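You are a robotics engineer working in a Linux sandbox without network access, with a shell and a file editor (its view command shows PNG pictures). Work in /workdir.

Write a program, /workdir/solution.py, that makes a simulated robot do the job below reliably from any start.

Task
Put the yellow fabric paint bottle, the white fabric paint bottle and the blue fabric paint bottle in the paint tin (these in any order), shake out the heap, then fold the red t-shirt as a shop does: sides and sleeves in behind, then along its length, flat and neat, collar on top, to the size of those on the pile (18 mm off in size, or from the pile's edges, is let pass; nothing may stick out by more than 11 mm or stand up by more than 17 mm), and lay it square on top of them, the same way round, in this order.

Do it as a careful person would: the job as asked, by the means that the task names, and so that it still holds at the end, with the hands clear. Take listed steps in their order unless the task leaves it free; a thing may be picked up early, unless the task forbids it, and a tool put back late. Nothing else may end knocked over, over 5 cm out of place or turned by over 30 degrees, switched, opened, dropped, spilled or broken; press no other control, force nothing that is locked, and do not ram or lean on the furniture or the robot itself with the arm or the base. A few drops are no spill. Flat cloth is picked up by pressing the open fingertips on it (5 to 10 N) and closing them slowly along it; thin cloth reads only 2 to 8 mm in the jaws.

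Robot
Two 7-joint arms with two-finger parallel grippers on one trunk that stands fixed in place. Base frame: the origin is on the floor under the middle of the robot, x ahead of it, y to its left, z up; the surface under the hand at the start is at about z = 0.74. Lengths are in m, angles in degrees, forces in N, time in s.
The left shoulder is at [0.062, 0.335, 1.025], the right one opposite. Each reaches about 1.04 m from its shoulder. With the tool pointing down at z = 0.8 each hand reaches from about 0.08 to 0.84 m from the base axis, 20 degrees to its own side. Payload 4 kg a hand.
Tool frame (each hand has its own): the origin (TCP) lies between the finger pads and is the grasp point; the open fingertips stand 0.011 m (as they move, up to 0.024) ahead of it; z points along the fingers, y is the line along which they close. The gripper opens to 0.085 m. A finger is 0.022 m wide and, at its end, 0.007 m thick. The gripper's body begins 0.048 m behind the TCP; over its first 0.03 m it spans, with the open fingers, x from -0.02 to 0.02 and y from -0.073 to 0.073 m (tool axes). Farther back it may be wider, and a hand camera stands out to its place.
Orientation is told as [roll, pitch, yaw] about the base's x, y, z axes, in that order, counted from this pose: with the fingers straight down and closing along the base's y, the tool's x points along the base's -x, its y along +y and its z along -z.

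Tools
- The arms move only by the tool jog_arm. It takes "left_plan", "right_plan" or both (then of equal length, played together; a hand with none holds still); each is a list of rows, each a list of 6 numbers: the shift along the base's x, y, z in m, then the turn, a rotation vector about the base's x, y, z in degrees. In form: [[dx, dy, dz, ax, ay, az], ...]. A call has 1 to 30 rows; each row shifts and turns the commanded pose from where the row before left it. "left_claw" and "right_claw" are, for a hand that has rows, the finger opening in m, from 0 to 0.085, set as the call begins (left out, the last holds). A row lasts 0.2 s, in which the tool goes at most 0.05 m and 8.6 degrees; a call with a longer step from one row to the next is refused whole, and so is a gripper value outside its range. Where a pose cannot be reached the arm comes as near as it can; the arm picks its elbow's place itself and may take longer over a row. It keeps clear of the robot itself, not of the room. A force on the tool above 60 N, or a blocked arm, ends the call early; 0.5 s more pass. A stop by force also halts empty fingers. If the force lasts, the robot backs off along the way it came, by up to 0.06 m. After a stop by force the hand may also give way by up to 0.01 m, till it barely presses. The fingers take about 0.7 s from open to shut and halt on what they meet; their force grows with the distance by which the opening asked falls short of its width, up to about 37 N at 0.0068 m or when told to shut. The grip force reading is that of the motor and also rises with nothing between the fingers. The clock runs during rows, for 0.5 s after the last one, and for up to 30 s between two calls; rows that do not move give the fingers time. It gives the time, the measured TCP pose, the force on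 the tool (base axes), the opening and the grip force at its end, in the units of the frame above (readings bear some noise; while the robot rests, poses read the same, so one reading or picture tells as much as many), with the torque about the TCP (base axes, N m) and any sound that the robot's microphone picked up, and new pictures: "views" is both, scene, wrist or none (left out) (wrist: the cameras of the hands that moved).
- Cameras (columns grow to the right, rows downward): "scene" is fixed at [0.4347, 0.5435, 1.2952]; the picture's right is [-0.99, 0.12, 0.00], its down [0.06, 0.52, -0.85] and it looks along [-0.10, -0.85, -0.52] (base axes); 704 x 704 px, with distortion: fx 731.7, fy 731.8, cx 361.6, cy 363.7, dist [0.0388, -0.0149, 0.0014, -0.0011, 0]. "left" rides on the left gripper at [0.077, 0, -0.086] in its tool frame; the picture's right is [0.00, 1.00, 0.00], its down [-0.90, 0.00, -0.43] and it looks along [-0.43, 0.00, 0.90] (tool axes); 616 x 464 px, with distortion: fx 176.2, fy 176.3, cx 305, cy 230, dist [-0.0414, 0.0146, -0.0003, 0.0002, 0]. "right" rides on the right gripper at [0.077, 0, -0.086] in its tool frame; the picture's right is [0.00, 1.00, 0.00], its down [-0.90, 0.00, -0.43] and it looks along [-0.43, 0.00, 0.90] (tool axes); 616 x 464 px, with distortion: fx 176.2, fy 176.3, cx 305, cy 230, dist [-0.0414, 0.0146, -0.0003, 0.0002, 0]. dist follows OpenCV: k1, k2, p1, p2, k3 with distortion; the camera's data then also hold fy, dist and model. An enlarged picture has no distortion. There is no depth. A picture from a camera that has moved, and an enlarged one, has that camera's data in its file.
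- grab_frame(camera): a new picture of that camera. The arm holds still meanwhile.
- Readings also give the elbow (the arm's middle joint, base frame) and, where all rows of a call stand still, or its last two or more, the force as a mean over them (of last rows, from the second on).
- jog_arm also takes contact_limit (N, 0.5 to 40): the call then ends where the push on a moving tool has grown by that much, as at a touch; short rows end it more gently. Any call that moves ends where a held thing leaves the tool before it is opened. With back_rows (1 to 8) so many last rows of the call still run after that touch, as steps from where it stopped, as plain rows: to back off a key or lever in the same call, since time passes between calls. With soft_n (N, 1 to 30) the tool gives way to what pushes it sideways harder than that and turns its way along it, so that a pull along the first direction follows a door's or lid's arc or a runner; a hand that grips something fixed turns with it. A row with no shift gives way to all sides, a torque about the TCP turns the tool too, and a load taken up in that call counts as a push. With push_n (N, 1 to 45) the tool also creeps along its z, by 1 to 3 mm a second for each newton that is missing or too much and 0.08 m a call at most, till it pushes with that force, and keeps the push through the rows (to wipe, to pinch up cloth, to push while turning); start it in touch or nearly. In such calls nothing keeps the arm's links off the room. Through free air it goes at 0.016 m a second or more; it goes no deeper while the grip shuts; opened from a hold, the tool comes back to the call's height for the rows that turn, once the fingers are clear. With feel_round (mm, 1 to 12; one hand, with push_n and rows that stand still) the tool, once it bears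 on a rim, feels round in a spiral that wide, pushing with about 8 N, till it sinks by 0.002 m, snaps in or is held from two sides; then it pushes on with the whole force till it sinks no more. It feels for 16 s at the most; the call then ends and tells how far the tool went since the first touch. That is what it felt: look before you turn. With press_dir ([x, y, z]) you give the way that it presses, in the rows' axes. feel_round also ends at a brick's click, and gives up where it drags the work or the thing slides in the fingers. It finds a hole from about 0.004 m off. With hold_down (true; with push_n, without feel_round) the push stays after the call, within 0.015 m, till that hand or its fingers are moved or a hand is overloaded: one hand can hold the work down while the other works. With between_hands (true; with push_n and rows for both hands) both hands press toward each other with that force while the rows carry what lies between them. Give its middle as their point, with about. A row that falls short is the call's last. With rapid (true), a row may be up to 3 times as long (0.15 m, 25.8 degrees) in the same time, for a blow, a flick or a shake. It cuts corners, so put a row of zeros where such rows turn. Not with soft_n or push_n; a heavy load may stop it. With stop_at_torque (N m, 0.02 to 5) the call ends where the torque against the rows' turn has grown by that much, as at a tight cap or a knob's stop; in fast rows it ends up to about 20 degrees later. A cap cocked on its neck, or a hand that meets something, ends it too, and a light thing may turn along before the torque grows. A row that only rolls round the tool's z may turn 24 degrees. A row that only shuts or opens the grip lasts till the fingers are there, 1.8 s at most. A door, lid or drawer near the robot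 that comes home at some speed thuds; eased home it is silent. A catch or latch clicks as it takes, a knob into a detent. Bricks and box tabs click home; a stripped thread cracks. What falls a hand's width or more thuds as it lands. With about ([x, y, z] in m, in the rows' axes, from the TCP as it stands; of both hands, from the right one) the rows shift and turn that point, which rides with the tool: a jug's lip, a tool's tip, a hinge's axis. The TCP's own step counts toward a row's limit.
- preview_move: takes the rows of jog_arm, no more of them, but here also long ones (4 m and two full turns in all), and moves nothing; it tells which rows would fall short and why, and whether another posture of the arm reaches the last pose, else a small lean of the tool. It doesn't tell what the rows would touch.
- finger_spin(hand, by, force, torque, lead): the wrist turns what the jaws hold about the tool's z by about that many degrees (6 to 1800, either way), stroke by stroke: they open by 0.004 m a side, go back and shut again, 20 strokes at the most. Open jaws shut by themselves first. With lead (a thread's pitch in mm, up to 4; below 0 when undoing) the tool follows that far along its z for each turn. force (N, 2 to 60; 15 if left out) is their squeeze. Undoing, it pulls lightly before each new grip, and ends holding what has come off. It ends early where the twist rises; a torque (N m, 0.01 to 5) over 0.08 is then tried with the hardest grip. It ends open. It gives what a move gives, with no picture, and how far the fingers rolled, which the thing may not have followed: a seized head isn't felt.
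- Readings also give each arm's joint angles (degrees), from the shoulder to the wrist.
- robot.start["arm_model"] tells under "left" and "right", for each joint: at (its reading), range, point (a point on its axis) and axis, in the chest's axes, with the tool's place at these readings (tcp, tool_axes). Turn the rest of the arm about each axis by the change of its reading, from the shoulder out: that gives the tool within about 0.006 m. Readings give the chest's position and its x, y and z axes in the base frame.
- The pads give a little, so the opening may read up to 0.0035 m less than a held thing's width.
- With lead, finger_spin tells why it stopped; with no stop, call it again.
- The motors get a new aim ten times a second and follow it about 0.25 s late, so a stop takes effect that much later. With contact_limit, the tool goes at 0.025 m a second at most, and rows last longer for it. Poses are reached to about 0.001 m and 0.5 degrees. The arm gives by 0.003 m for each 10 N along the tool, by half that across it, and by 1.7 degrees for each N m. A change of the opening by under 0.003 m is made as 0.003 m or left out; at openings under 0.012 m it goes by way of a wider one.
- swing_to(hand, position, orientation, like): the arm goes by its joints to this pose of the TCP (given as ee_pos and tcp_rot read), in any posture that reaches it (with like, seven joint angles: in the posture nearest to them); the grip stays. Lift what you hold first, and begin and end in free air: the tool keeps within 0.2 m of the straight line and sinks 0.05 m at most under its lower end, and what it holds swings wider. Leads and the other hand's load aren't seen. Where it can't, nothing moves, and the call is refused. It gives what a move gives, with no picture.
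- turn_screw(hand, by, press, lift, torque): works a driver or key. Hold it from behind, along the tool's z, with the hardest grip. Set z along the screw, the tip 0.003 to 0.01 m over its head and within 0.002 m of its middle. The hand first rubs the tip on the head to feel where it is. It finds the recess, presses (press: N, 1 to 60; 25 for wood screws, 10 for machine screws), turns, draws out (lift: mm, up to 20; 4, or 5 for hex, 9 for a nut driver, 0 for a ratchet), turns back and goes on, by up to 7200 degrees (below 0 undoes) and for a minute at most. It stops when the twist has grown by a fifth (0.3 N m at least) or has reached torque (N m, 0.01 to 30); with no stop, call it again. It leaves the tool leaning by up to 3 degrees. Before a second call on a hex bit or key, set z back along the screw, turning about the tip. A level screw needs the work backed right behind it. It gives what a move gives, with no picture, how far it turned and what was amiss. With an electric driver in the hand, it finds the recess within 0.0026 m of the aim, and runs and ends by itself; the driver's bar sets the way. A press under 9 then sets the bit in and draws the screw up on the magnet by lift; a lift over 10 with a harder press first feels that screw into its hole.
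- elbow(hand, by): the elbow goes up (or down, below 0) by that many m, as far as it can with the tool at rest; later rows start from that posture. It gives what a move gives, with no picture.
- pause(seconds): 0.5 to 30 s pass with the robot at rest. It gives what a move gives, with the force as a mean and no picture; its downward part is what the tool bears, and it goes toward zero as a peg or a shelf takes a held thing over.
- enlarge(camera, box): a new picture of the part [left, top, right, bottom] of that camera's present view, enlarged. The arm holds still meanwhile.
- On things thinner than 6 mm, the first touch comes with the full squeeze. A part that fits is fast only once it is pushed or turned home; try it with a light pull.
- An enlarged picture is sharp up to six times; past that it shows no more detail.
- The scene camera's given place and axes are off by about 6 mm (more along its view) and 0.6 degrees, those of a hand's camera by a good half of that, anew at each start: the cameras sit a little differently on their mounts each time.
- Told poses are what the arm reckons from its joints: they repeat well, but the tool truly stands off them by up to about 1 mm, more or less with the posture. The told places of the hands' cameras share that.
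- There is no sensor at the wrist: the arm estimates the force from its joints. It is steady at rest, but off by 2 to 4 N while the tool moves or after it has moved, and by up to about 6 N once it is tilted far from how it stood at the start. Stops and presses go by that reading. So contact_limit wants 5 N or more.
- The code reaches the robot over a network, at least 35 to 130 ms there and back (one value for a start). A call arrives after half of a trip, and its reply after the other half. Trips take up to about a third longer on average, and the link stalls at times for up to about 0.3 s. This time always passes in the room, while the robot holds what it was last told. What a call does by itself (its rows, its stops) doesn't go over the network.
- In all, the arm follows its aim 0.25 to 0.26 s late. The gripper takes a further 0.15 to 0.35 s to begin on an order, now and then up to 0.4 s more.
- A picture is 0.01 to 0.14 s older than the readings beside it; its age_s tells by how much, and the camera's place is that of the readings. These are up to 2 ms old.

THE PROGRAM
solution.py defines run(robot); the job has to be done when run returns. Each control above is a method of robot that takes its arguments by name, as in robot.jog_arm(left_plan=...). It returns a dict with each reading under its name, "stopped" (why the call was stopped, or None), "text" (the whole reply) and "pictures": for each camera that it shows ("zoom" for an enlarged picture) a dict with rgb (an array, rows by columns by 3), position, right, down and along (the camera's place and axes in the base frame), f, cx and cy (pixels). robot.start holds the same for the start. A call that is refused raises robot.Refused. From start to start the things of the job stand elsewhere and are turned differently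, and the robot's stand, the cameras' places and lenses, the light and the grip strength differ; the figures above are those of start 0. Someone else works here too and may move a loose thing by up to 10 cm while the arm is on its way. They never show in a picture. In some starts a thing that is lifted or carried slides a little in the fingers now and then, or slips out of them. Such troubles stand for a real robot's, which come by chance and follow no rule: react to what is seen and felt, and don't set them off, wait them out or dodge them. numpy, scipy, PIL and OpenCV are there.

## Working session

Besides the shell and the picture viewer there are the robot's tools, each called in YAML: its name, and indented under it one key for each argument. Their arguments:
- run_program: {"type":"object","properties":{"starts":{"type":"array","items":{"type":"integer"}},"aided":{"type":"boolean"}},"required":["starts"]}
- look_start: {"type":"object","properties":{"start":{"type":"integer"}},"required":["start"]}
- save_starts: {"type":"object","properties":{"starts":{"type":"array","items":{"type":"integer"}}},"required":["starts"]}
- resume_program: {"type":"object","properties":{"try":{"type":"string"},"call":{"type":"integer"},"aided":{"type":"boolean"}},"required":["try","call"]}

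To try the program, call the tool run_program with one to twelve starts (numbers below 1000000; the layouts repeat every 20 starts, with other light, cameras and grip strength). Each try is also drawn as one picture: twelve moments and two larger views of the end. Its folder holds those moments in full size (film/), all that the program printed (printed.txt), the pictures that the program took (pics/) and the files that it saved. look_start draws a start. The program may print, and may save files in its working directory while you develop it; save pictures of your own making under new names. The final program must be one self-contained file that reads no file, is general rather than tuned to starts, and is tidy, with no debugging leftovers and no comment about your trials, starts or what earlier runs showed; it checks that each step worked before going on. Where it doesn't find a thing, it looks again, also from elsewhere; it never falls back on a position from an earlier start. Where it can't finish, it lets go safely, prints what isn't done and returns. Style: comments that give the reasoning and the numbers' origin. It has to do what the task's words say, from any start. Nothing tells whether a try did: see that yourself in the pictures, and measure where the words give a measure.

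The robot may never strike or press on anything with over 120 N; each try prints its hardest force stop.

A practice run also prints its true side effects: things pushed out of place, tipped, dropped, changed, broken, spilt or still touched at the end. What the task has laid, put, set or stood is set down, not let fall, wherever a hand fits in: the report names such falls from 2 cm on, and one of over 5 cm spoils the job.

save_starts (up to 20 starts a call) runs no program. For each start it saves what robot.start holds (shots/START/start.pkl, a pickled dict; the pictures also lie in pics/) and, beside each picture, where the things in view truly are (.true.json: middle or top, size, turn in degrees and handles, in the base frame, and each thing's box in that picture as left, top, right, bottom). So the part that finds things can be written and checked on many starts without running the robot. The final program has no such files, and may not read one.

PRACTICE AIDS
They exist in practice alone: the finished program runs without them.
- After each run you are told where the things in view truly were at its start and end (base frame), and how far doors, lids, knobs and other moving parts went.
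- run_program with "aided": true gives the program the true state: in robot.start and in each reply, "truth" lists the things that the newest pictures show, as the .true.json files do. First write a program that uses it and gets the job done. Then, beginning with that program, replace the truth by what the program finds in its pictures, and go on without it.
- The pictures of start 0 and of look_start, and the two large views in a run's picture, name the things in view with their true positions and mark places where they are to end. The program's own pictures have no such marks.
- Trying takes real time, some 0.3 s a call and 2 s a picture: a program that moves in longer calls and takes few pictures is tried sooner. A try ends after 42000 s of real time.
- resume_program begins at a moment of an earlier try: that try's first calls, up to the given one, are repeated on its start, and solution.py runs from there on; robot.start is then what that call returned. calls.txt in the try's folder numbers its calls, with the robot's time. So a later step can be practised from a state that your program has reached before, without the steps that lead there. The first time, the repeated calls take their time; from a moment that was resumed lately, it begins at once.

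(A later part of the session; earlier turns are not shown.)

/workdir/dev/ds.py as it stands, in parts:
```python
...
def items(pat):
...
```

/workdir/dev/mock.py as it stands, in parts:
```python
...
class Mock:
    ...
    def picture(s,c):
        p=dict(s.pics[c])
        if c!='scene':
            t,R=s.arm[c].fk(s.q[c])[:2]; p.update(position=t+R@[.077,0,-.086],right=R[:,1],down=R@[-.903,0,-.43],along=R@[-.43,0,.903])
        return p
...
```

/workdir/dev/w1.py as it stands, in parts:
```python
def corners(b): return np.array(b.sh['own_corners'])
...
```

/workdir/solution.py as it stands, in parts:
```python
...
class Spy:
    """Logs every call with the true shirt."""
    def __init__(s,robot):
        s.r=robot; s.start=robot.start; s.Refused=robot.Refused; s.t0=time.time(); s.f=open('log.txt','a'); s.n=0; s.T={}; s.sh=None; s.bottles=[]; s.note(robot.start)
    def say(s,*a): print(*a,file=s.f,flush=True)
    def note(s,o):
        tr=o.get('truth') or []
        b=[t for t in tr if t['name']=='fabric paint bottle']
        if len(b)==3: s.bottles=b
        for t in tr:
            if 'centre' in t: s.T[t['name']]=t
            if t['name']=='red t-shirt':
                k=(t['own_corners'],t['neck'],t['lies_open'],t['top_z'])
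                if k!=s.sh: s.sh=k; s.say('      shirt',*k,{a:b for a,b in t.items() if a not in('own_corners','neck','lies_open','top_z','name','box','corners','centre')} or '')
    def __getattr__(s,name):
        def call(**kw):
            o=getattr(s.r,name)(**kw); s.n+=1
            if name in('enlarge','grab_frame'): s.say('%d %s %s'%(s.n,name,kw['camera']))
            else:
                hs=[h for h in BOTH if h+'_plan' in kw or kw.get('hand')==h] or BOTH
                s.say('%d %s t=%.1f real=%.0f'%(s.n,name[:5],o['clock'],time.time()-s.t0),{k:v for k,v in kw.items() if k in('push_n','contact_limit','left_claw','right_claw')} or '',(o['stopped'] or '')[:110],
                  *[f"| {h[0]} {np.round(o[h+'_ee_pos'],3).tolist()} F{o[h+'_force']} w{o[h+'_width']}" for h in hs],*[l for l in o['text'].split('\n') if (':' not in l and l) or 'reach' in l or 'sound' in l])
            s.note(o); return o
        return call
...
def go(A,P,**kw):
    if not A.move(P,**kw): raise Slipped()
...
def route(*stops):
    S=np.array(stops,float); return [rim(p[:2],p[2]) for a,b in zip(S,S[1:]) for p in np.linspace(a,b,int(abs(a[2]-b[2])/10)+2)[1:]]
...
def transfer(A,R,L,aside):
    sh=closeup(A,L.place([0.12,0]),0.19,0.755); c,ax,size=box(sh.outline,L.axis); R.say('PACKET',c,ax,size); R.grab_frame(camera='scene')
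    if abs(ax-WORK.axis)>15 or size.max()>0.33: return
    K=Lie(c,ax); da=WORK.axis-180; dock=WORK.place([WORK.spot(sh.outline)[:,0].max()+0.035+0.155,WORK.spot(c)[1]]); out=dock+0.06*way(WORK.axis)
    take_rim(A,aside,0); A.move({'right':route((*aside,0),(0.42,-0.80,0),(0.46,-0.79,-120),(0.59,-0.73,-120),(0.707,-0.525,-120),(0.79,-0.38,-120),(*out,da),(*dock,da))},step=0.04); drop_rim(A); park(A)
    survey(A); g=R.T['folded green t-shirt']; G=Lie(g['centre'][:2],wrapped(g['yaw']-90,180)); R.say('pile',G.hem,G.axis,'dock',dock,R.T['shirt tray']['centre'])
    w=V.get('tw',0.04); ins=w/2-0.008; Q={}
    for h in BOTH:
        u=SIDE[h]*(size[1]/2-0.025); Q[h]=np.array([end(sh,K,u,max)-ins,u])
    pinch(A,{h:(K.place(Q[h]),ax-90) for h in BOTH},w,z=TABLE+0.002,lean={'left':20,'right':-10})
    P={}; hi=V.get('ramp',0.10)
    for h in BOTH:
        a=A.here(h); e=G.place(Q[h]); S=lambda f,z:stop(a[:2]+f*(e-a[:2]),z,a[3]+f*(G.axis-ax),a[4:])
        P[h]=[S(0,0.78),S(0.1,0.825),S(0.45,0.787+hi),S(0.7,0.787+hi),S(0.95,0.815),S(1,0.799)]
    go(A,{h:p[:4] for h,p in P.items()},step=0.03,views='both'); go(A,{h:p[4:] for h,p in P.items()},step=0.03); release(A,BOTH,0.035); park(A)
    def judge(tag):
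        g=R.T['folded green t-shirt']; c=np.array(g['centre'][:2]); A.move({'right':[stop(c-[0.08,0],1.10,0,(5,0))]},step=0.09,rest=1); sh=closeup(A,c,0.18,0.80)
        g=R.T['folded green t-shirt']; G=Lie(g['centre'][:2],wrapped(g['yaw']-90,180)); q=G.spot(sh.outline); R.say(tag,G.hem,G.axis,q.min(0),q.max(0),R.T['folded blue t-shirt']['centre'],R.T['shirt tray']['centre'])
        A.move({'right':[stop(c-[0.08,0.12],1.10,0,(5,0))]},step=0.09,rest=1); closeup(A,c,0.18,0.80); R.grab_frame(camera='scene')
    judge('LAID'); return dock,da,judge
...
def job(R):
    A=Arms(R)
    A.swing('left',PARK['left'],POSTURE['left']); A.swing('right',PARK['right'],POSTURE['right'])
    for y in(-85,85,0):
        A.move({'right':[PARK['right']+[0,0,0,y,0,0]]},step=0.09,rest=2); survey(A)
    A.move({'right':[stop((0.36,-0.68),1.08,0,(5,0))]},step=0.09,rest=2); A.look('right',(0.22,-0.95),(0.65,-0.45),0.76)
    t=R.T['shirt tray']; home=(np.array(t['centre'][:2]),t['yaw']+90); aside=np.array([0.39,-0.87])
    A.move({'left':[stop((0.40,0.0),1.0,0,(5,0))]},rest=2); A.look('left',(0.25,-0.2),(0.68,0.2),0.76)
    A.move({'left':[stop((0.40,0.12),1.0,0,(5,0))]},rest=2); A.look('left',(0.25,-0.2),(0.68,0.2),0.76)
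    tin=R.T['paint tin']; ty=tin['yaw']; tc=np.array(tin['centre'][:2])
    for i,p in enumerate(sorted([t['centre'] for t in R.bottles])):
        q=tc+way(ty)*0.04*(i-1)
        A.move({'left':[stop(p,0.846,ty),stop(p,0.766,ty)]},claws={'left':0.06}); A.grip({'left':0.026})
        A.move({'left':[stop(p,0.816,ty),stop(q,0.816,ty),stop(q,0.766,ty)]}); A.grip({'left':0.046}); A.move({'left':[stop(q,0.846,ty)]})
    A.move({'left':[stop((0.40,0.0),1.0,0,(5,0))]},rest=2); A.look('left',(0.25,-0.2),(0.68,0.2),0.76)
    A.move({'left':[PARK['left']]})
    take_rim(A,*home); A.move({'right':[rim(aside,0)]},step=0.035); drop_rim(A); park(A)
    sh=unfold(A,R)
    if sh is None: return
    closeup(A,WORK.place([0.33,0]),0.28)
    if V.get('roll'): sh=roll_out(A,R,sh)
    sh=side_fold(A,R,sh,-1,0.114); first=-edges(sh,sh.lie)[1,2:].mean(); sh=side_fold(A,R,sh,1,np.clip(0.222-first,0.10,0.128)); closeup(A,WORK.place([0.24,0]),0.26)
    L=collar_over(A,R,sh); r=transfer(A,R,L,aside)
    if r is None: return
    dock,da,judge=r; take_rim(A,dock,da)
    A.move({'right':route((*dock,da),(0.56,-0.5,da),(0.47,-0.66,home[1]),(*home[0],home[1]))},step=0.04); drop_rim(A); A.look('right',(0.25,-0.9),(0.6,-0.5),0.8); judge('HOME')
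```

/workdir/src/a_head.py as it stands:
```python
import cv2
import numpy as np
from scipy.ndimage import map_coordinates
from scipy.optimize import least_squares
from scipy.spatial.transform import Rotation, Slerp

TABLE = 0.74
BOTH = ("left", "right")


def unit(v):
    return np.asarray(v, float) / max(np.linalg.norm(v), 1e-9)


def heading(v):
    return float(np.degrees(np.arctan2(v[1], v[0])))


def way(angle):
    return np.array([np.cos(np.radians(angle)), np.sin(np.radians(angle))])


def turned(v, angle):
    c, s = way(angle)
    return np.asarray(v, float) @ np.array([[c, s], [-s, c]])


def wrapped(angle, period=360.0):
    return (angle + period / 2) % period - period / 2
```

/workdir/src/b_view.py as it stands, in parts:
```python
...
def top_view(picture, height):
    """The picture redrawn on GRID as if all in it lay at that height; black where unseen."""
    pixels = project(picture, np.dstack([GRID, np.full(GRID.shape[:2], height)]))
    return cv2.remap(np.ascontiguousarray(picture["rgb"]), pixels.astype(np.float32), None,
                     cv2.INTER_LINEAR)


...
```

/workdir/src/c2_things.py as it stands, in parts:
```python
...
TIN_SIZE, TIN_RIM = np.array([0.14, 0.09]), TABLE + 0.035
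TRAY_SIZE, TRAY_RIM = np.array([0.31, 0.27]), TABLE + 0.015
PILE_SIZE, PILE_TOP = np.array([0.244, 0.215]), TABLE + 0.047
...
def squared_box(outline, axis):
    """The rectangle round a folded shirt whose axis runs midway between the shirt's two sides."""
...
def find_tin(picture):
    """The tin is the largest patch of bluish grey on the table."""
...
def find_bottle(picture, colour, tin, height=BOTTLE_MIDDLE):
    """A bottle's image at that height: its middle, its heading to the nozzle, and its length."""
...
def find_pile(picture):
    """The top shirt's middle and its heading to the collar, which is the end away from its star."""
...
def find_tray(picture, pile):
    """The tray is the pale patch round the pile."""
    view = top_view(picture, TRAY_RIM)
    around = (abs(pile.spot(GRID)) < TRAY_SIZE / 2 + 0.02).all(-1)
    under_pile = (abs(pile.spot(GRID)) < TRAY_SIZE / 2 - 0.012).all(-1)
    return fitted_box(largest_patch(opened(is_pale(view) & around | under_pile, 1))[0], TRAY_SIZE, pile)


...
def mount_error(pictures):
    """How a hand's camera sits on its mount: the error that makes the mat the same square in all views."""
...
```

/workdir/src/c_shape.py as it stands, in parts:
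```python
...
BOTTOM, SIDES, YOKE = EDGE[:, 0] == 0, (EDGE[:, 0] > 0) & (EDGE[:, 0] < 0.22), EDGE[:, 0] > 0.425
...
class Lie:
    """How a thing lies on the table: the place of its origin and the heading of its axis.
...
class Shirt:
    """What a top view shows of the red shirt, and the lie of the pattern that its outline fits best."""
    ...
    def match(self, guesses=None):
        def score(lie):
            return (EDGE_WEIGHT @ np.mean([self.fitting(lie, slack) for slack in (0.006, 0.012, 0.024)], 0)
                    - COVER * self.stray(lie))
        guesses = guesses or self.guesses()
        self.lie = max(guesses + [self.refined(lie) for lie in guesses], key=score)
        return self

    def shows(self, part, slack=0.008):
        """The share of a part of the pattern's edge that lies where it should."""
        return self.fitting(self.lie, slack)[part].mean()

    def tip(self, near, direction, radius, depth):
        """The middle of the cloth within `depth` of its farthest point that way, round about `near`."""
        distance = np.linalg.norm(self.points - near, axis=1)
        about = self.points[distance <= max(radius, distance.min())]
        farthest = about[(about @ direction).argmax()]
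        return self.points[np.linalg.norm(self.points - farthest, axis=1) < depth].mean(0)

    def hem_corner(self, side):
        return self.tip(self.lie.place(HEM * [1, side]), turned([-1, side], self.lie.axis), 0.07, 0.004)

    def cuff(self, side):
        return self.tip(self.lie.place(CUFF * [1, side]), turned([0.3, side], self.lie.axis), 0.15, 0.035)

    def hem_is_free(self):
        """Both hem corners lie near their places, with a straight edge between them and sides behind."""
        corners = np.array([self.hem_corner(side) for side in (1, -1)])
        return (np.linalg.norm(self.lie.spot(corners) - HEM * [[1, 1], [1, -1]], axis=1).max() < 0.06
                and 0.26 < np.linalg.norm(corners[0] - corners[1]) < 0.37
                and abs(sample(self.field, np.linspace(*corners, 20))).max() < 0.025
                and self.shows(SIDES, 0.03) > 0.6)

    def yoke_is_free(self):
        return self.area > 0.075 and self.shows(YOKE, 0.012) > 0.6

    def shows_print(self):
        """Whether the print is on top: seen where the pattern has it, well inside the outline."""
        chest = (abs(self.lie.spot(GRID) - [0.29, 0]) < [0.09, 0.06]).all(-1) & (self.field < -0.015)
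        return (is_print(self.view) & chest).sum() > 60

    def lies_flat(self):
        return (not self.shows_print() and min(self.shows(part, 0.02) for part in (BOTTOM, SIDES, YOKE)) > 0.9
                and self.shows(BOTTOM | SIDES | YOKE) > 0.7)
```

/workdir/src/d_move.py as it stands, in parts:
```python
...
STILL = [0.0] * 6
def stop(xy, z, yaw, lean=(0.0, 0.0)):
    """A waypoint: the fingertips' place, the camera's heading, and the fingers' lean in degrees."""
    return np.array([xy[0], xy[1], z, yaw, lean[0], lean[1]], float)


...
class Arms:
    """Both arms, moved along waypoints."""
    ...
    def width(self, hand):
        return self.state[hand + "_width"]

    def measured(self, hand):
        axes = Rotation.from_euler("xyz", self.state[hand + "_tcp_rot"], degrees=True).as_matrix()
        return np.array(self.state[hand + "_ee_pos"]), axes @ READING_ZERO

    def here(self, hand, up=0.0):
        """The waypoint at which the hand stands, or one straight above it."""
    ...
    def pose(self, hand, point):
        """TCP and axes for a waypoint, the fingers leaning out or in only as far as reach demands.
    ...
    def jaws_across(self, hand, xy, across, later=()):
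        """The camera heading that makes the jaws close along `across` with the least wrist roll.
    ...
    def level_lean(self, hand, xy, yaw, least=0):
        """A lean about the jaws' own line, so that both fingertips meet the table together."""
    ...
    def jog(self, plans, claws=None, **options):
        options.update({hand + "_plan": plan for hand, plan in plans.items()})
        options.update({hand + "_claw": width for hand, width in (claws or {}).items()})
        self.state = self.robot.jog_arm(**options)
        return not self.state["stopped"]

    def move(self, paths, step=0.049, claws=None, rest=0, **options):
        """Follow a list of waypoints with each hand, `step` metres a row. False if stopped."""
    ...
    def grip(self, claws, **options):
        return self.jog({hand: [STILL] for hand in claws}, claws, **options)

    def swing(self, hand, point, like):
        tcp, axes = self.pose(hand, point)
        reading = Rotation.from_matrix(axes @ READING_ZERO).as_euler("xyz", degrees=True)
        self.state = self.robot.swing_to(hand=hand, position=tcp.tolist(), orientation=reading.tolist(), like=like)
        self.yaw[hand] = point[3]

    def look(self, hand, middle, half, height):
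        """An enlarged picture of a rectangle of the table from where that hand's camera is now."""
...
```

```bash
cd /workdir; python3 - <<'E'
p='src/c_shape.py'; s=open(p).read()
s=s.replace("self.shows(YOKE, 0.012) > 0.6","self.shows(YOKE, 0.012) > 0.5").replace("min(self.shows(part, 0.02) for part in (BOTTOM, SIDES, YOKE)) > 0.9\n                and self.shows(BOTTOM | SIDES | YOKE) > 0.7)","min(self.shows(part, 0.014) for part in (BOTTOM, SIDES, YOKE)) > 0.85)")
open(p,'w').write(s)
E
cat > src/e_table.py <<'E'
# ---------------------------------------------------------------- looking about

PARK = {"left": stop((0.50, 0.20), 1.0, -15), "right": stop((0.48, -0.33), 1.15, 0, (5, 0))}
POSTURE = {"left": [20, 22, 0, 84, 0, 75, 0], "right": [0, 12, 0, 70, 0, 95, 0]}      # elbows up
CAMERA_OUT = 0.077                 # the hand's camera stands this far beside the fingers


class Stuck(Exception):
    """The job cannot go on."""


class Slipped(Exception):
    """The fingers missed or lost what they were to hold, or a move was stopped."""


def park(arms):
    """Both hands open and high up: the left one aside, the right one's camera over the mat."""
    left, right = arms.here("left"), arms.here("right")
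    left[:2] += np.clip(-0.22 - left[1], 0, 0.1) * unit([-0.2, 1])       # first out from under the right arm
    left[2], right[2] = max(left[2], 0.88), max(right[2], 0.92)
    arms.move({"left": [left, PARK["left"]], "right": [right, PARK["right"]]}, step=0.09,
              claws=dict.fromkeys(BOTH, 0.085), rest=1)
    for hand in BOTH:
        joints = arms.state[hand + "_joint angles"]
        if abs(joints[2]) > 35 or joints[5] < 10:                         # the elbow has wandered sideways
            arms.swing(hand, PARK[hand], POSTURE[hand])


def look_down(arms, hand, xy, z, half, yaw=0.0):
    """A picture from straight above a place, with the fingertips at that height."""
    arms.move({hand: [stop(xy - CAMERA_OUT * way(yaw), z, yaw)]}, rest=1)
    return arms.look(hand, xy, half, 0.77)


def search(arms, hand, lookouts, z, half, find):
    """Look down on one place after another till `find` makes something of the picture."""
    for xy in lookouts:
        found = find(look_down(arms, hand, np.array(xy), z, half))
        if found is not None:
            return found
    return None


def calibrate(arms):
    """Find how the right camera sits on its mount, from three views of the mat."""
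    pictures = []
    for yaw in (-85, 85, 0):
        arms.move({"right": [PARK["right"] + [0, 0, 0, yaw, 0, 0]]}, step=0.09, rest=2)
        pictures.append(arms.look("right", (0.56, -0.34), 0.36, TABLE))
    arms.mount["right"] = mount_error(pictures)
    note("mount", arms.mount["right"].round(4))  #D


# ---------------------------------------------------------------- the bottles

BOTTLE_LOOKOUTS = [(0.46, 0.0), (0.46, 0.12), (0.5, -0.2), (0.66, 0.0)]
BOTTLE_GRIP = 0.026                # 4 mm under the bottle's width squeezes it with about 22 N
BOTTLE_LOW, BOTTLE_HIGH = TABLE + 0.026, TABLE + 0.125     # at its shoulder; its foot above the others


def holds_bottle(arms):
    return arms.width("left") > BOTTLE_GRIP + 0.002


def locate_bottle(arms, colour):
    def find(picture):
        tin = find_tin(picture)
        bottle = find_bottle(picture, colour, tin)[0]
        return tin and bottle and (tin, bottle)
    return search(arms, "left", BOTTLE_LOOKOUTS, 1.0, 0.24, find)


def across_tin(tin):
    """The hand's heading at which the jaws close across the tin, where there is room for them."""
    return wrapped(tin.axis + 90, 180) - 90


def take_bottle(arms, place, z, yaw, lean=(0, 0)):
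    """Come down along the fingers, grip, and lift."""
    low = stop(place, z, yaw, lean)
    back = np.r_[-arms.pose("left", low)[1][:, 2], 0, 0, 0]
    arms.move({"left": [low + 0.08 * back]}, claws={"left": 0.06})
    if arms.move({"left": [low]}, contact_limit=8):
        arms.grip({"left": BOTTLE_GRIP})
    if not arms.move({"left": [stop(place, BOTTLE_HIGH, yaw, lean)]}, step=0.03) or not holds_bottle(arms):
        raise Slipped


def carry_bottle(arms, point):
    if not arms.move({"left": [point]}, step=0.03, rest=1) or not holds_bottle(arms):
        raise Slipped


def leave_bottle(arms, low):
    """Lower the bottle till it stands, open and rise. It may hang up to 2 cm lower than it was taken."""
    carry_bottle(arms, low + [0, 0, 0.045, 0, 0, 0])
    arms.move({"left": [low]}, contact_limit=6)
    if arms.here("left")[2] > low[2] + 0.027:                   # that is the tin's rim or another bottle
        carry_bottle(arms, stop(low, BOTTLE_HIGH, low[3], low[4:]))
        return False
    arms.grip({"left": 0.046})
    back = np.r_[-arms.measured("left")[1][:, 2], 0, 0, 0]
    arms.move({"left": [arms.here("left") + 0.06 * back, stop(low, BOTTLE_HIGH, low[3])]})
    return True


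def turn_bottle(arms, bottle, axis):
    """Turn a lying bottle where it lies."""
    turn = wrapped(axis - bottle.axis)
    yaw = arms.jaws_across("left", bottle.origin, bottle.axis + 90, [(bottle.origin, turn)])
    take_bottle(arms, bottle.origin, TABLE + 0.008, yaw)
    leave_bottle(arms, stop(bottle.origin, TABLE + 0.004, yaw + turn))


def stand_bottle(arms, bottle):
    """Take a lying bottle with the fingers leaning 55 degrees to its foot, and tip them back by 90."""
    yaw = wrapped(bottle.axis + 180)
    take_bottle(arms, bottle.origin + 0.02 * way(yaw), TABLE + 0.009, yaw, 55 * way(yaw))
    carry_bottle(arms, stop(bottle.origin, BOTTLE_HIGH, yaw, -35 * way(yaw)))
    leave_bottle(arms, stop(bottle.origin, TABLE + 0.003, yaw, -35 * way(yaw)))


def move_bottle(arms, colour, place, tin, slot):
    """One go at a bottle. It is looked at anew right before it is taken, and so is the tin."""
    yaw = across_tin(tin)
    bottle, length = find_bottle(look_down(arms, "left", place, BOTTLE_HIGH, 0.13, yaw), colour, tin)
    note("bottle", colour, bottle and (bottle.origin.round(3), round(bottle.axis)), round(length, 3))  #D
    if bottle is None or np.linalg.norm(bottle.origin - place) > 0.025:
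        return
    if length > 0.05:                                           # a standing one is 0.03 across
        bottle = find_bottle(arms.look("left", place, 0.13, 0.77), colour, tin, TABLE + 0.018)[0] or bottle
        to_shoulder = arms.bearing("left", place) + 180
        if abs(wrapped(bottle.axis - to_shoulder)) > 35:
            return turn_bottle(arms, bottle, to_shoulder)
        return stand_bottle(arms, bottle)
    arms.move({"left": [stop(bottle.origin, BOTTLE_LOW + 0.08, yaw)]}, claws={"left": 0.06}, rest=1)
    again = find_bottle(arms.look("left", bottle.origin, 0.1, 0.77), colour, tin)[0]
    note("again", again and again.origin.round(3))  #D
    if again is None or np.linalg.norm(again.origin - bottle.origin) > 0.015:
        return
    take_bottle(arms, bottle.origin, BOTTLE_LOW, yaw)
    for _ in range(4):
        carry_bottle(arms, stop(tin.origin + slot * way(yaw), BOTTLE_HIGH, yaw))
        seen = find_tin(arms.look("left", tin.origin, 0.17, 0.77))
        note("tin", tin.origin.round(3), round(tin.axis), seen and (seen.origin.round(3), round(seen.axis)))  #D
        if seen is None or np.linalg.norm(seen.origin - tin.origin) > 0.012:
            tin = search(arms, "left", BOTTLE_LOOKOUTS, 1.0, 0.24, find_tin) or tin
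            yaw = across_tin(tin)
            carry_bottle(arms, stop(tin.origin + slot * way(yaw), BOTTLE_HIGH, yaw))
        if leave_bottle(arms, stop(tin.origin + slot * way(yaw), BOTTLE_LOW - 0.003, yaw)):
            return
    raise Stuck(f"the {colour} bottle does not go down into the tin")


def bottles_into_tin(arms):
    """Stand the bottles in a row along the tin, 4 cm apart. Gives the colours not seen in it."""
    missing = []
    for colour, slot in (("white", 0.0), ("yellow", -0.04), ("blue", 0.04)):
        for _ in range(8):
            tin, bottle = locate_bottle(arms, colour) or (None, None)
            note("locate", colour, tin and (tin.origin.round(3), round(tin.axis), bottle.origin.round(3)))  #D
            if tin is None or (abs(tin.spot(bottle.origin)) < TIN_SIZE / 2).all():
                break
            try:
                move_bottle(arms, colour, bottle.origin, tin, slot)
            except Slipped:
                note("SLIPPED")  #D
            arms.move({"left": [arms.here("left", 0.04)]}, claws={"left": 0.085})
        if tin is None or (abs(tin.spot(bottle.origin)) > TIN_SIZE / 2).any():
            missing.append(colour)
    return missing


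# ---------------------------------------------------------------- the tray with the pile

ASIDE = Lie((0.39, -0.865), 0)     # at the table's right end, clear of the spread shirt
TRAY_LOOKOUTS = [(0.44, -0.7), (0.46, -0.55), (0.48, -0.82), (0.68, -0.6), (0.68, -0.3)]


def locate_pile(arms, near=None):
    """The top shirt of the pile and the tray under it, both headed to the collar."""
    def find(picture):
        pile = find_pile(picture)
        tray = pile and find_tray(picture, pile)
        return tray and (pile, tray)
    found = search(arms, "right", [near] * (near is not None) + TRAY_LOOKOUTS, 1.08, 0.27, find)
    if found is None:
        raise Stuck("the pile is not to be seen")
    note("pile", *[(lie.origin.round(4), round(lie.axis, 1)) for lie in found])  #D
    return found


def slide_tray(arms, route):
    """Slide the tray through a list of lies by the rim at the collar end, where the pile leaves most room."""
    def rim(x, y, axis):
        return stop([x, y] + (TRAY_SIZE[0] / 2 - 0.002) * way(axis), TABLE + 0.007, axis + 90)
    lies = np.array([[*lie.origin, wrapped(lie.axis + 80) - 80] for lie in route])
    first = rim(*lies[0])
    arms.move({"right": [first + [0, 0, 0.15, 0, 0, 0], first + [0, 0, 0.015, 0, 0, 0]]}, claws={"right": 0.026})
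    if arms.move({"right": [first]}, contact_limit=8) and arms.grip({"right": 0}) and arms.width("right") > 0.002:
        arms.move({"right": [rim(*lie) for a, b in zip(lies, lies[1:])
                             for lie in np.linspace(a, b, int(abs(a[2] - b[2]) / 10) + 2)[1:]]}, step=0.04)
    arms.grip({"right": 0.022})
    arms.move({"right": [arms.here("right", 0.13)]})


def near_enough(lie, goal, distance=0.015):
    return np.linalg.norm(lie.origin - goal.origin) < distance and abs(wrapped(lie.axis - goal.axis)) < 5


def bring_tray(arms, tray, route):
    """Slide the tray along the route, and on from wherever it stays behind. Gives the pile and the tray."""
    for _ in range(4):
        nearest = np.argmin([np.linalg.norm(lie.origin - tray.origin) + 0.002 * abs(wrapped(lie.axis - tray.axis))
                             for lie in route])
        slide_tray(arms, [tray] + route[nearest:])
        pile, tray = locate_pile(arms, route[-1].origin)
        if near_enough(tray, route[-1]):
            return pile, tray
    raise Stuck("the tray does not slide to its place")


E
cat > src/f_cloth.py <<'E'
# ---------------------------------------------------------------- handling cloth

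SIDE = {"left": 1, "right": -1}
# Where the shirt is folded: the middle of its hem and its heading. Both arms reach all of it there.
WORK = Lie((0.285, -0.39), 15)


def survey(arms):
    """The shirt as the parked right hand sees it."""
    for middle, half in (((0.565, -0.34), 0.37), ((0.6, -0.4), 0.6)):
        shirt = Shirt(top_view(arms.look("right", middle, half, TABLE), TABLE + 0.005))
        if shirt.area > 0.015:                                  # a tight heap covers 0.028
            return shirt

    def find(picture):
        shirt = Shirt(top_view(picture, TABLE + 0.005))
        return shirt if shirt.area > 0.015 else None
    shirt = search(arms, "right", TRAY_LOOKOUTS, 1.08, 0.4, find)
    if shirt is None:
        raise Stuck("the red shirt is not to be seen")
    return shirt


def pinch(arms, grips, opening, leans=None, height=TABLE):
    """Press the open fingertips on the cloth with 7 N and close them. `grips` has (place, yaw) by hand."""
    paths = {}
    for hand, (place, yaw) in grips.items():
        lean = arms.level_lean(hand, place, yaw, (leans or {}).get(hand, 0))
        z = height + 0.004 + 0.011 * np.sin(np.radians(np.linalg.norm(lean)))       # half a finger's width
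        paths[hand] = [stop(place, level, yaw, lean) for level in (height + 0.13, z + 0.05, z)]
    arms.move(paths, claws=dict.fromkeys(grips, opening))
    arms.jog({hand: [STILL] * 3 for hand in grips}, push_n=7)
    arms.grip(dict.fromkeys(grips, 0), push_n=7)
    check_held(arms, grips)


def check_held(arms, hands):
    if min(arms.width(hand) for hand in hands) < 0.0008:        # empty jaws read 0, cloth 1.5 mm or more
        raise Slipped


def carry(arms, paths, holding=None, **options):
    if not arms.move(paths, **options):
        raise Slipped
    check_held(arms, holding or paths)


def release(arms, hands, opening=0.04):
    """Open just so far that the fingers stay on the cloth they held, and draw them out lengthwise."""
    arms.grip(dict.fromkeys(hands, opening))
    arms.move({hand: [arms.here(hand, 0.015) - np.r_[0.03 * arms.measured(hand)[1][:, 2], 0, 0, 0]]
               for hand in hands})


def let_go(arms):
    """Bring down whatever cloth a hand still holds, open both hands and park them."""
    for hand in BOTH:
        point = arms.here(hand)
        if 0.0008 < arms.width(hand) < 0.015 and point[2] > TABLE + 0.1:
            other = BOTH[hand == "left"]
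            paths = {hand: [stop((0.52, -0.33 + 0.1 * SIDE[hand]), TABLE + 0.08, point[3])]}
            paths[other] = [stop((0.52, -0.33 + 0.25 * SIDE[other]), TABLE + 0.15, arms.here(other)[3])]
            arms.move(paths)
    release(arms, BOTH, 0.06)
    park(arms)


def shake(arms, hands, depth):
    if not arms.jog({hand: [[0, 0, -depth, 0, 0, 0], STILL, [0, 0, depth, 0, 0, 0], STILL] for hand in hands},
                    rapid=True):
        raise Slipped


class Hold:
    """Both hands on the cloth, moved like the ends of a bar."""

    def __init__(self, arms, longest=1.0):
        self.arms, self.first = arms, {hand: arms.here(hand) for hand in BOTH}
        bar = self.first["left"] - self.first["right"]
        self.middle, self.line = (self.first["left"] + self.first["right"])[:2] / 2, heading(bar)
        self.span = min(np.linalg.norm(bar[:3]), longest)

    def at(self, middle, height, line, lean=(0, 0)):
        return {hand: stop(middle + SIDE[hand] * self.span / 2 * way(line), TABLE + height,
                           self.first[hand][3] + wrapped(line - self.line), lean) for hand in BOTH}

    def follow(self, *stops, **options):
        carry(self.arms, {hand: [both[hand] for both in stops] for hand in BOTH}, **options)

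    def shake_out(self, middle, height, line):
        """Lift the shirt clear of the table, and shake it once."""
        self.follow(self.at(self.middle, 0.14, self.line),
                    self.at((self.middle + middle) / 2, 0.8 * height, (self.line + line) / 2),
                    self.at(middle, height, line), step=0.07, rest=1)
        shake(self.arms, BOTH, 0.06)


# ---------------------------------------------------------------- shaking out

def lay_away(hold, frame):
    """Lay the hanging shirt down away from the robot, the hands ending at the frame's origin.

    It hangs 0.34 long between the cuffs; 6 cm of dragging turn its lower end out behind.
    """
    line = frame.axis + 90
    hold.shake_out(frame.place([-0.40, 0]), 0.42, line)
    hold.follow(*(hold.at(frame.place([v, 0]), height, line)
                  for v, height in ((-0.39, 0.34), (-0.29, 0.30), (-0.04, 0.05), (0, 0.014))))
    release(hold.arms, BOTH)


def lay_by_hem(hold):
    """Lay the shirt down towards the robot, collar first. It hangs 0.46 long from the hem's corners."""
    line, lean = WORK.axis + 90, 10 * way(WORK.axis)
    shift, drift = V.get("shift", 0), V.get("drift", 0)
    if V.get("low") and WORK.spot(hold.middle)[0] > 0.12 and abs(hold.line - line) < 25:
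        end = WORK.place([0.015, 0])
        hold.follow(*(hold.at(hold.middle + share * (end - hold.middle), height, hold.line if share < 0.5 else line, lean * (share > 0.9))
                      for share, height in ((0.1, 0.08), (0.8, 0.2), (0.95, 0.08), (1, 0.012))))
        return release(hold.arms, BOTH)
    hold.shake_out(WORK.place([0.56, drift - shift]), 0.53, line)
    hold.follow(*(hold.at(WORK.place([v, u - shift]), height, line, lean * (height < 0.1))
                  for v, u, height in ((0.555, drift, 0.47), (0.43, 0.3 * drift, 0.40), (0.37, 0, 0.33), (0.10, 0, 0.05),
                                       (0.05, 0, 0.022), (0.018, 0, 0.014))))
    release(hold.arms, BOTH)


def trail(arms):
    """Hang the shirt from the right hand, and draw it over the table so that its lowest end trails."""
    yaw, high = arms.here("right")[3], np.array([0.68, -0.05])
    carry(arms, {"right": [arms.here("right", 0.15), stop(high, 1.39, yaw)],
                 "left": [arms.here("left"), stop((0.5, 0.3), 1.05, -15)]}, ["right"], step=0.08, rest=1)
    shake(arms, ["right"], 0.08)
    carry(arms, {"right": [stop(high, 1.30, yaw), stop((0.55, -0.62), 0.84, yaw)],
                 "left": [arms.here("left"), stop((0.60, -0.05), 0.98, -35, (12, -10))]}, ["right"])
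    shirt, held = Shirt(top_view(arms.look("left", (0.65, -0.18), 0.25, TABLE), TABLE + 0.005)), arms.here("right")
    if shirt.area < 0.003:
        raise Slipped
    far = shirt.outline[np.linalg.norm(shirt.outline - held[:2], axis=1).argmax()]
    tail = shirt.tip(far, unit(far - held[:2]), 0.05, 0.04)
    note("tail", tail.round(3), np.linalg.norm(np.r_[tail, TABLE] - held[:3]).round(3))  #D
    return tail, np.linalg.norm(np.r_[tail, TABLE] - held[:3])


def hang(arms, place, across, least=1):
    """Whatever hangs lowest is a cuff or a hem corner. So hang the shirt from there in turn, till two
    such ends are in the hands; they lie over 0.42 apart. Then shake it out between them."""
    for count in range(1, 4):
        pinch(arms, {"right": (place, grip_yaw(arms, "right", place, across))}, 0.05)
        place, span = trail(arms)
        if span > 0.42 and count >= least or count == 3:
            break
        arms.move({"right": [arms.here("right", -0.06)], "left": [PARK["left"]]})
        release(arms, ["right"], 0.06)
        across = 0
    pinch(arms, {"left": (place, arms.bearing("left", place))}, 0.05)
    lay_away(Hold(arms, 0.52), Lie((0.68, -0.39), 0))


def grip_yaw(arms, hand, place, across, turn=0):
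    """Jaws closing along `across`; but far out, where the hand must lean, across its way from the shoulder."""
    bearing = arms.bearing(hand, place)
    if arms.reach(hand, place) > 0.70 and abs(wrapped(across + 90 - bearing, 180)) > 35:
        return bearing
    return arms.jaws_across(hand, place, across, [(WORK.place([0.25, 0.15 * SIDE[hand]]), turn)])


def within_reach(arms, places):
    """Leaning by 35 degrees a hand reaches 0.9 on the table; the arms must not cross."""
    return (5 < heading(places["left"] - places["right"]) < 165
            and all(arms.reach(hand, place) < 0.9 for hand, place in places.items()))


def take_both(arms, places, across, opening):
    turn = wrapped(WORK.axis + 90 - heading(places["left"] - places["right"]))
    pinch(arms, {hand: (place, grip_yaw(arms, hand, place, across, turn)) for hand, place in places.items()}, opening)


def take_hem(arms, lie, corners):
    inwards = unit(corners["right"] - corners["left"])
    take_both(arms, {hand: corner + 0.012 * way(lie.axis) + 0.016 * SIDE[hand] * inwards
                     for hand, corner in corners.items()}, lie.axis, 0.04)
    lay_by_hem(Hold(arms))


def take_cuffs(arms, _, cuffs):
    pinch(arms, {hand: (cuff, arms.bearing(hand, cuff)) for hand, cuff in cuffs.items()}, 0.045)
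    lay_away(Hold(arms, 0.52), Lie(WORK.place([0.56, -0.04]), WORK.axis) if V.get("low") else Lie((0.68, -0.39), 0))


def neighbouring_ends(arms, shirt):
    """Of a shirt lying as a triangle: its apex and the nearer end of its long side, by hand."""
    outline = shirt.outline[::2]
    first, second = np.unravel_index(np.linalg.norm(outline[:, None] - outline, axis=2).argmax(), (len(outline),) * 2)
    apex = outline[abs((outline - outline[first]) @ turned(unit(outline[second] - outline[first]), 90)).argmax()]
    for end in sorted(outline[[first, second]], key=lambda end: np.linalg.norm(end - apex)):
        pair = [shirt.tip(point, unit(point - shirt.points.mean(0)), 0.03, 0.035) for point in (apex, end)]
        for places in (dict(zip(BOTH, pair)), dict(zip(BOTH, pair[::-1]))):
            if np.linalg.norm(end - apex) > 0.24 and within_reach(arms, places):
                return places
    return None


def spread_further(arms, shirt, done):
    """Do the move that opens this shirt most, and give its name.

    Laid down by the hem it is flat; laid down by the cuffs its hem is free. It comes to lie face
    down only if the right hand holds the wearer's right side, so else it is hung from that cuff.
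    """
    left_side = -1 if shirt.shows_print() else 1
    sides = [left_side] if shirt.shows_print() or shirt.area > 0.12 else [1, -1]      # the print may be covered
    for name, free, find, take in (("hem", shirt.hem_is_free() and done[-3:] != ["hem"] * 3, shirt.hem_corner, take_hem),
                                   ("cuffs", shirt.yoke_is_free() and done[-2:] != ["cuffs"] * 2, shirt.cuff, take_cuffs)):
        if not free:
            continue
        for side in sides:
            places = {hand: find(side * SIDE[hand]) for hand in BOTH}
            if within_reach(arms, places):
                note("OP", name, places)  #D
                take(arms, shirt.lie, places)
                return name
        note("OP right cuff")  #D
        hang(arms, shirt.cuff(-left_side), shirt.lie.axis)
        return "hang"
    places = neighbouring_ends(arms, shirt) if shirt.area > 0.06 and done[-1:] != ["ends"] else None
    if places:
        note("OP ends", places)  #D
        take_both(arms, places, heading(places["left"] - places["right"]) + 90, 0.045)
        lay_by_hem(Hold(arms, 0.36))
        return "ends"
    middle = shirt.points.mean(0)
    far = shirt.outline[np.linalg.norm(shirt.outline - middle, axis=1).argmax()]
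    note("OP heap")  #D
    hang(arms, shirt.tip(far, unit(far - middle), 0.05, 0.04), heading(far - middle) + 90, 1 if shirt.area > 0.06 else 2)
    return "hang"


def spread(arms):
    """Shake the shirt out till it lies flat, face down, with its hem at the robot."""
    done = []
    for _ in range(14):
        shirt = survey(arms).match()
        describe("STATE", shirt)  #D
        if done[-1:] == ["hem"] and shirt.lies_flat():
            return shirt
        if overtime(): raise Stuck("overtime")  #D
        try:
            done.append(spread_further(arms, shirt, done))
            park(arms)
        except Slipped:
            note("SLIPPED")  #D
            done.append("slip")
            let_go(arms)
    raise Stuck("the shirt does not come to lie flat")


E
cat > src/g_fold.py <<'E'
# ---------------------------------------------------------------- folding

HALF_WIDTH = 0.104                 # the pile is 0.215 wide, and the strip widens a little when it is doubled
GATHER = 0.016                     # closing the jaws draws the whole shirt this far towards them


def fold_over(arms, ends, leans):
    """Carry the pinched edge over to its place in an arch just under a half circle, and let go."""
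    paths = {}
    for hand, end in ends.items():
        first = arms.here(hand)
        span, low = np.linalg.norm(end - first[:2]), TABLE + 0.014
        paths[hand] = [stop(first[:2] + share * (end - first[:2]), low + rise * span, first[3],
                            first[4:] + tilt * np.asarray(leans[hand]))
                       for share, rise, tilt in ((0.15, 0.2, 0), (0.5, 0.42, 0.5), (0.85, 0.19, 1), (1, 0.01, 1))]
    carry(arms, paths, step=0.035)
    release(arms, list(ends), 0.03)
    park(arms)


def sleeve_spot(shirt, side):
    """A spot just inside the sleeve's end, be that its cuff or a crease."""
    reach = sides(shirt.outline, shirt.lie, [0.337])[int(side < 0), 0]
    return np.array([0.337, side * min(abs(reach) - 0.014, 0.253)])


def hem_spot(shirt, side):
    return shirt.lie.spot(shirt.hem_corner(side)) + [0.022, -0.01 * side]


def across_grip(arms, hand, lie, spot):
    return lie.place(spot), arms.jaws_across(hand, lie.place(spot), lie.axis + 90)


def mirrored(spot, crease):
    return np.array([spot[0], 2 * crease - spot[1]])


def refit(arms, lie, tag):
    shirt = survey(arms).match([lie])
    describe(tag, shirt)  #D
    return shirt


def fold_left_side(arms, shirt):
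    """Both hands fold the left side in. A drag to the left first unrolls a tucked right sleeve."""
    lie, spots = shirt.lie, {"left": sleeve_spot(shirt, 1), "right": hem_spot(shirt, 1)}
    note("left spots", spots)  #D
    pinch(arms, {hand: across_grip(arms, hand, lie, spot) for hand, spot in spots.items()}, 0.035)
    if WORK.spot(lie.place([0.2, 0]))[1] < -0.05:
        turn, lie = WORK.axis - lie.axis, Lie(WORK.place([0, -GATHER]), WORK.axis)
        carry(arms, {hand: [arms.here(hand, 0.025), stop(lie.place(spot), TABLE + 0.025, arms.here(hand)[3] + turn)]
                     for hand, spot in spots.items()}, step=0.03)
    fold_over(arms, {hand: lie.place(mirrored(spot, HALF_WIDTH + GATHER)) for hand, spot in spots.items()},
              {"left": (0, 0), "right": 35 * way(lie.axis + 90)})
    return refit(arms, Lie(lie.place([0, GATHER]), lie.axis), "LEFT")


def fold_right_side(arms, shirt):
    """The right hand folds sleeve and hem corner one after the other; the left one does not reach there."""
    first = sides(shirt.outline, shirt.lie, [0.15, 0.25, 0.35])[0].mean()
    crease = -np.clip(2 * HALF_WIDTH - first, 0.09, 0.12) - GATHER
    for find, lean in ((sleeve_spot, 35), (hem_spot, 26))[::V.get("order", 1)]:
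        lie, spot = shirt.lie, find(shirt, -1)
        note("right spot", spot, crease)  #D
        pinch(arms, {"right": across_grip(arms, "right", lie, spot)}, 0.035)
        fold_over(arms, {"right": lie.place(mirrored(spot, crease))}, {"right": -lean * way(lie.axis + 90)})
        shirt = refit(arms, lie, "RIGHT")
    return shirt


def reach_along(shirt, lie, u, bound, width=0.005):
    """How far the outline goes along a lie's axis, at `u` beside it."""
    spots = lie.spot(shirt.outline)
    return bound(spots[abs(spots[:, 1] - u) < width, 0], default=np.nan)


def fold_lengthwise(arms, shirt):
    """Take the shoulders and lay the collar on the hem, which is looked at again on the way."""
    along = np.arange(0.05, 0.42, 0.03)
    slope, offset = np.polyfit(along, sides(shirt.outline, shirt.lie, along).mean(0), 1)
    lie = Lie(shirt.lie.place([0, offset]), shirt.lie.axis + np.degrees(slope))
    neck, edges = reach_along(shirt, lie, 0, max, 0.09), sides(shirt.outline, lie, [0.40])[:, 0]
    opening, inset = V.get("cw", 0.06), V.get("ci", 0.02)
    spots = {}
    for hand, edge in zip(BOTH, edges):
        u = edge - 0.022 * SIDE[hand]
        spots[hand] = np.array([reach_along(shirt, lie, u, max) - inset, u])
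    note("STRIP", lie.origin.round(3), round(lie.axis, 1), sides(shirt.outline, lie, along).round(3).tolist(), neck, spots)  #D
    pinch(arms, {hand: (lie.place(spot), lie.axis - 90) for hand, spot in spots.items()}, opening,
          {"left": 28, "right": -10})
    first = {hand: arms.here(hand) for hand in BOTH}
    leans = {"left": turned([4, -26], lie.axis), "right": turned([15, 14], lie.axis)}
    rise = V.get("rise", 0.15)
    carry(arms, {hand: [stop(lie.place(spot - [back, 0]), TABLE + height, first[hand][3],
                             first[hand][4:] + tilt * (leans[hand] - first[hand][4:]))
                        for back, height, tilt in ((0.015, 0.7 * rise, 0), (0.08, rise, 0.3), (0.27, rise, 1))]
                 for hand, spot in spots.items()}, step=0.04, rest=1)
    under = Shirt(top_view(arms.look("right", lie.place([0.04, 0]), 0.15, TABLE), TABLE + 0.005))
    beside = np.linspace(-0.08, 0.08, 9)
    hem = np.array([reach_along(under, lie, u, min) for u in beside])
    if (abs(hem - 0.02) < 0.04).all():
        slope, offset = np.polyfit(beside, hem, 1)
        lie = Lie(lie.place([offset, 0]), lie.axis - np.clip(np.degrees(slope), -4, 4) * V.get("turn", 0.5))
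    note("HEM", hem.round(3), sides(under.outline, lie, [0.02, 0.05, 0.08]).round(3).tolist())  #D
    ends = {hand: np.array([neck - spot[0] + V.get("short", 0.003), spot[1] + 0.004 * SIDE[hand]]) for hand, spot in spots.items()}
    carry(arms, {hand: [stop(lie.place(end + [ahead, 0]), TABLE + height, first[hand][3], leans[hand])
                        for ahead, height in ((0.07, 0.8 * rise), (0.02, 0.047), (0, 0.022))]
                 for hand, end in ends.items()}, step=0.035)
    release(arms, BOTH, 0.03)
    park(arms)
    return lie


def look_at_packet(arms, lie, height):
    """The folded shirt from straight above, and the rectangle round it."""
    packet = Shirt(top_view(look_down(arms, "right", lie.origin, 1.08, 0.19), height))
    if packet.area < 0.03:
        raise Slipped
    return (packet, *squared_box(packet.outline, lie.axis))


# ---------------------------------------------------------------- onto the pile

def dock_route(box, size):
    """The tray's way round the far side of the folded shirt, to lie before its fold, turned to match.

    Turning, the tray sweeps a circle of 0.21, so it turns at the right, clear of the shirt.
    """
    dock = Lie(box.place([size[0] / 2 + 0.035 + TRAY_SIZE[0] / 2, 0]), box.axis + 180)
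    return [ASIDE, Lie((0.42, -0.79), 0), Lie((0.48, -0.75), -120), Lie((0.59, -0.73), -120), Lie((0.707, -0.525), -120),
            Lie((0.79, -0.38), -120), Lie(dock.place([-0.05, 0]), dock.axis), dock]


def drag_onto_pile(arms, packet, box, pile):
    """Draw the folded shirt up onto the pile by its fold, low enough for the flaps to stay tucked in."""
    goal = Lie(pile.origin, pile.axis + 180)
    opening, ramp = V.get("tw", 0.04), V.get("ramp", 0.07)
    edges = sides(packet.outline, box, [0.08])[:, 0]
    spots = {}
    for hand, edge in zip(BOTH, edges):
        u = edge - 0.025 * SIDE[hand]
        spots[hand] = np.array([reach_along(packet, box, u, max) - opening / 2 + 0.008, u])
    note("drag spots", spots)  #D
    pinch(arms, {hand: (box.place(spot), box.axis - 90) for hand, spot in spots.items()}, opening,
          {"left": 20, "right": -10}, TABLE + 0.002)
    paths = {}
    for hand, spot in spots.items():
        first, end = arms.here(hand), goal.place(spot - [V.get("back", 0.015), 0])
        paths[hand] = [stop(first[:2] + share * (end - first[:2]), z, first[3] + share * wrapped(goal.axis - box.axis),
                            first[4:])
                       for share, z in ((0, 0.78), (0.1, 0.825), (0.45, PILE_TOP + ramp), (0.7, PILE_TOP + ramp),
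                                        (0.95, 0.815), (1, PILE_TOP + 0.012))]
    carry(arms, paths, step=0.03)
    release(arms, BOTH, 0.035)
    park(arms)
    return goal


def do_shirt(arms):
    home = locate_pile(arms)[1]
    pile, tray = bring_tray(arms, home, [ASIDE])
    park(arms)
    calibrate(arms)
    shirt = spread(arms)
    stereo(arms, "flat", shirt.lie.place([0.3, 0]), 0.27)  #D
    shirt = fold_right_side(arms, fold_left_side(arms, shirt))
    stereo(arms, "strip", shirt.lie.place([0.24, 0]), 0.27)  #D
    lie = fold_lengthwise(arms, shirt)
    packet, box, size = look_at_packet(arms, Lie(lie.place([0.115, 0]), lie.axis), TABLE + 0.015)
    note("PACKET", box.origin.round(3), round(box.axis, 1), size.round(3))  #D
    stereo(arms, "packet", box.origin, 0.17)  #D
    if abs(box.axis - WORK.axis) > 12 or size.max() > 0.3:
        raise Stuck("the fold went wrong")
    pile, tray = bring_tray(arms, locate_pile(arms, tray.origin)[1], dock_route(box, size))
    packet, box, size = look_at_packet(arms, box, TABLE + 0.015)
    goal = drag_onto_pile(arms, packet, box, pile)
    packet, box, size = look_at_packet(arms, goal, PILE_TOP + 0.015)
    spots = goal.spot(packet.outline)
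    note("LAID", goal.spot(box.origin).round(3), round(box.axis - goal.axis, 1), size.round(3), spots.min(0).round(3), spots.max(0).round(3))  #D
    stereo(arms, "laid", goal.origin, 0.19)  #D
    tray = find_tray(look_down(arms, "right", tray.origin, 1.08, 0.27), tray) or tray
    slide_tray(arms, [tray, Lie((0.56, -0.5), tray.axis), Lie((0.47, -0.66), home.axis), home])
    stereo(arms, "home", home.origin, 0.19)  #D
    park(arms)


def job(robot):
    arms = Arms(robot)
    for hand in BOTH:
        arms.swing(hand, PARK[hand], POSTURE[hand])
    missing = bottles_into_tin(arms)
    note("missing", missing)  #D
    park(arms)
    do_shirt(arms)


E
cat > dev/dbg.py <<'E'
import os,time,traceback
V={}; SPY=[None]
def note(*a): SPY[0].say(*a)
def overtime(): return time.time()-SPY[0].t0>V.get('cap',6000)
def describe(tag,s):
    note(tag,'%.3f'%s.area,s.lie.origin.round(3),round(s.lie.axis,1),'HEM'*bool(s.hem_is_free()),'YOKE'*bool(s.yoke_is_free()),'UP'*bool(s.shows_print()),'FLAT'*bool(s.lies_flat()),*['%.2f'%s.shows(p,0.014) for p in(BOTTOM,SIDES,YOKE)],
         sides(s.outline,s.lie,[0.03,0.12,0.22,0.32,0.40]).round(3).tolist())
def stereo(arms,tag,xy,half):
    z=1.08 if half<0.2 else 1.15
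    for d in(-0.04,0.04):
        arms.move({'right':[stop(xy+[-0.077,d],z,0)]},step=0.09); arms.look('right',xy,half,0.77)
    note('STEREO',tag)
    if half>0.2: park(arms)
class Spy:
    """Logs every call with the true shirt."""
    def __init__(s,robot):
        s.r=robot; s.start=robot.start; s.Refused=robot.Refused; s.t0=time.time(); s.f=open('log.txt','a'); s.n=0; s.T={}; s.sh=None; s.last=robot.start; s.pic=0; SPY[0]=s; s.note(robot.start)
    def say(s,*a): print(*[str(x).replace('np.float64','').replace('array','') for x in a],file=s.f,flush=True)
    def note(s,o):
        for t in o.get('truth') or []:
            if 'centre' in t and t['name'] in('paint tin','shirt tray','folded green t-shirt'):
                k=(t['centre'][:2],t['yaw'])
                if s.T.get(t['name'])!=k: s.T[t['name']]=k; s.say('      true',t['name'],*k)
            if t['name']=='red t-shirt':
                k=(t['own_corners'],t['neck'],t['lies_open'],t['top_z'])
                if k!=s.sh: s.sh=k; s.say('      shirt',*k)
    def __getattr__(s,name):
        def call(**kw):
            if name=='jog_arm' and V.get('views',1):
                hs=[h for h in BOTH if h+'_plan' in kw]; held=any(0.0008<s.last[h+'_width']<0.012 for h in hs); claw=[kw[h+'_claw'] for h in hs if h+'_claw' in kw]
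                if 'push_n' in kw: kw['views']='wrist'
                elif held: kw['views']='wrist' if claw else 'scene'
            o=getattr(s.r,name)(**kw); s.n+=1
            if name in('enlarge','grab_frame'): s.say('%d %s %s'%(s.n,name,kw['camera']))
            else:
                s.last=o; hs=[h for h in BOTH if h+'_plan' in kw or kw.get('hand')==h] or BOTH
                s.say('%d %s t=%.1f real=%.0f'%(s.n,name[:5],o['clock'],time.time()-s.t0),{k:v for k,v in kw.items() if k in('push_n','contact_limit','left_claw','right_claw','views')} or '',(o['stopped'] or '')[:110],
                  *[f"| {h[0]} {np.round(o[h+'_ee_pos'],3).tolist()} F{o[h+'_force']} w{o[h+'_width']}" for h in hs],*[l for l in o['text'].split('\n') if (':' not in l and l) or 'reach' in l or 'sound' in l])
            s.note(o); return o
        return call
def run(robot,S=None):
    S=int(os.getcwd().split('start')[-1].split('_')[0]) if S is None else S
    R=Spy(robot); V.clear(); V.update(VARIANTS.get(S,{})); note('VARIANT',V)
    try: (V.get('job') or job)(R)
    except Exception: R.say(traceback.format_exc())
E
cat > mk.sh <<'E'
#!/bin/bash
cd /workdir; cat src/a_head.py src/b_view.py src/c_shape.py src/c2_things.py src/d_move.py src/e_table.py src/f_cloth.py src/g_fold.py dev/dbg.py "$@" > solution.py
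E
cat > dev/x1.py <<'E'
def topple(arms,colour,yaw):
    tin,b=locate_bottle(arms,colour); p=b.origin
    take_bottle(arms,p,BOTTLE_LOW,yaw); q=np.array(V['drop'])
    arms.move({'left':[stop(q,0.86,yaw,55*way(yaw)),stop(q,0.772,yaw,55*way(yaw))]}); arms.grip({'left':0.07}); arms.move({'left':[arms.here('left',0.12)]},claws={'left':0.085})
def cheap(R):
    arms=Arms(R)
    for h in BOTH: arms.swing(h,PARK[h],POSTURE[h])
    if 'topple' in V: topple(arms,*V['topple'])
    note('missing',bottles_into_tin(arms)); park(arms)
    home=locate_pile(arms)[1]; pile,tray=bring_tray(arms,home,[ASIDE]); park(arms); calibrate(arms)
    box=Lie(WORK.place([0.19,0]),15)
    pile,tray=bring_tray(arms,locate_pile(arms,tray.origin)[1],dock_route(box,[0.235,0.21]))
    slide_tray(arms,[tray,Lie((0.78,-0.42),tray.axis),Lie((0.66,-0.62),-130),Lie((0.52,-0.72),-120),Lie((0.47,-0.72),home.axis),home]); locate_pile(arms); park(arms)
VARIANTS={s:dict(job=cheap,views=0,**k) for s,k in {20:{},27:{},39:{},33:dict(topple=('blue',-60),drop=(0.70,0.0)),36:dict(topple=('white',-20),drop=(0.68,0.1)),25:dict(topple=('yellow',-110),drop=(0.70,0.05))}.items()}
E
./mk.sh dev/x1.py; python3 -c "import solution"; python3 -m pyflakes solution.py 2>&1 | head
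```

```text
python3.13: No module named pyflakes
```

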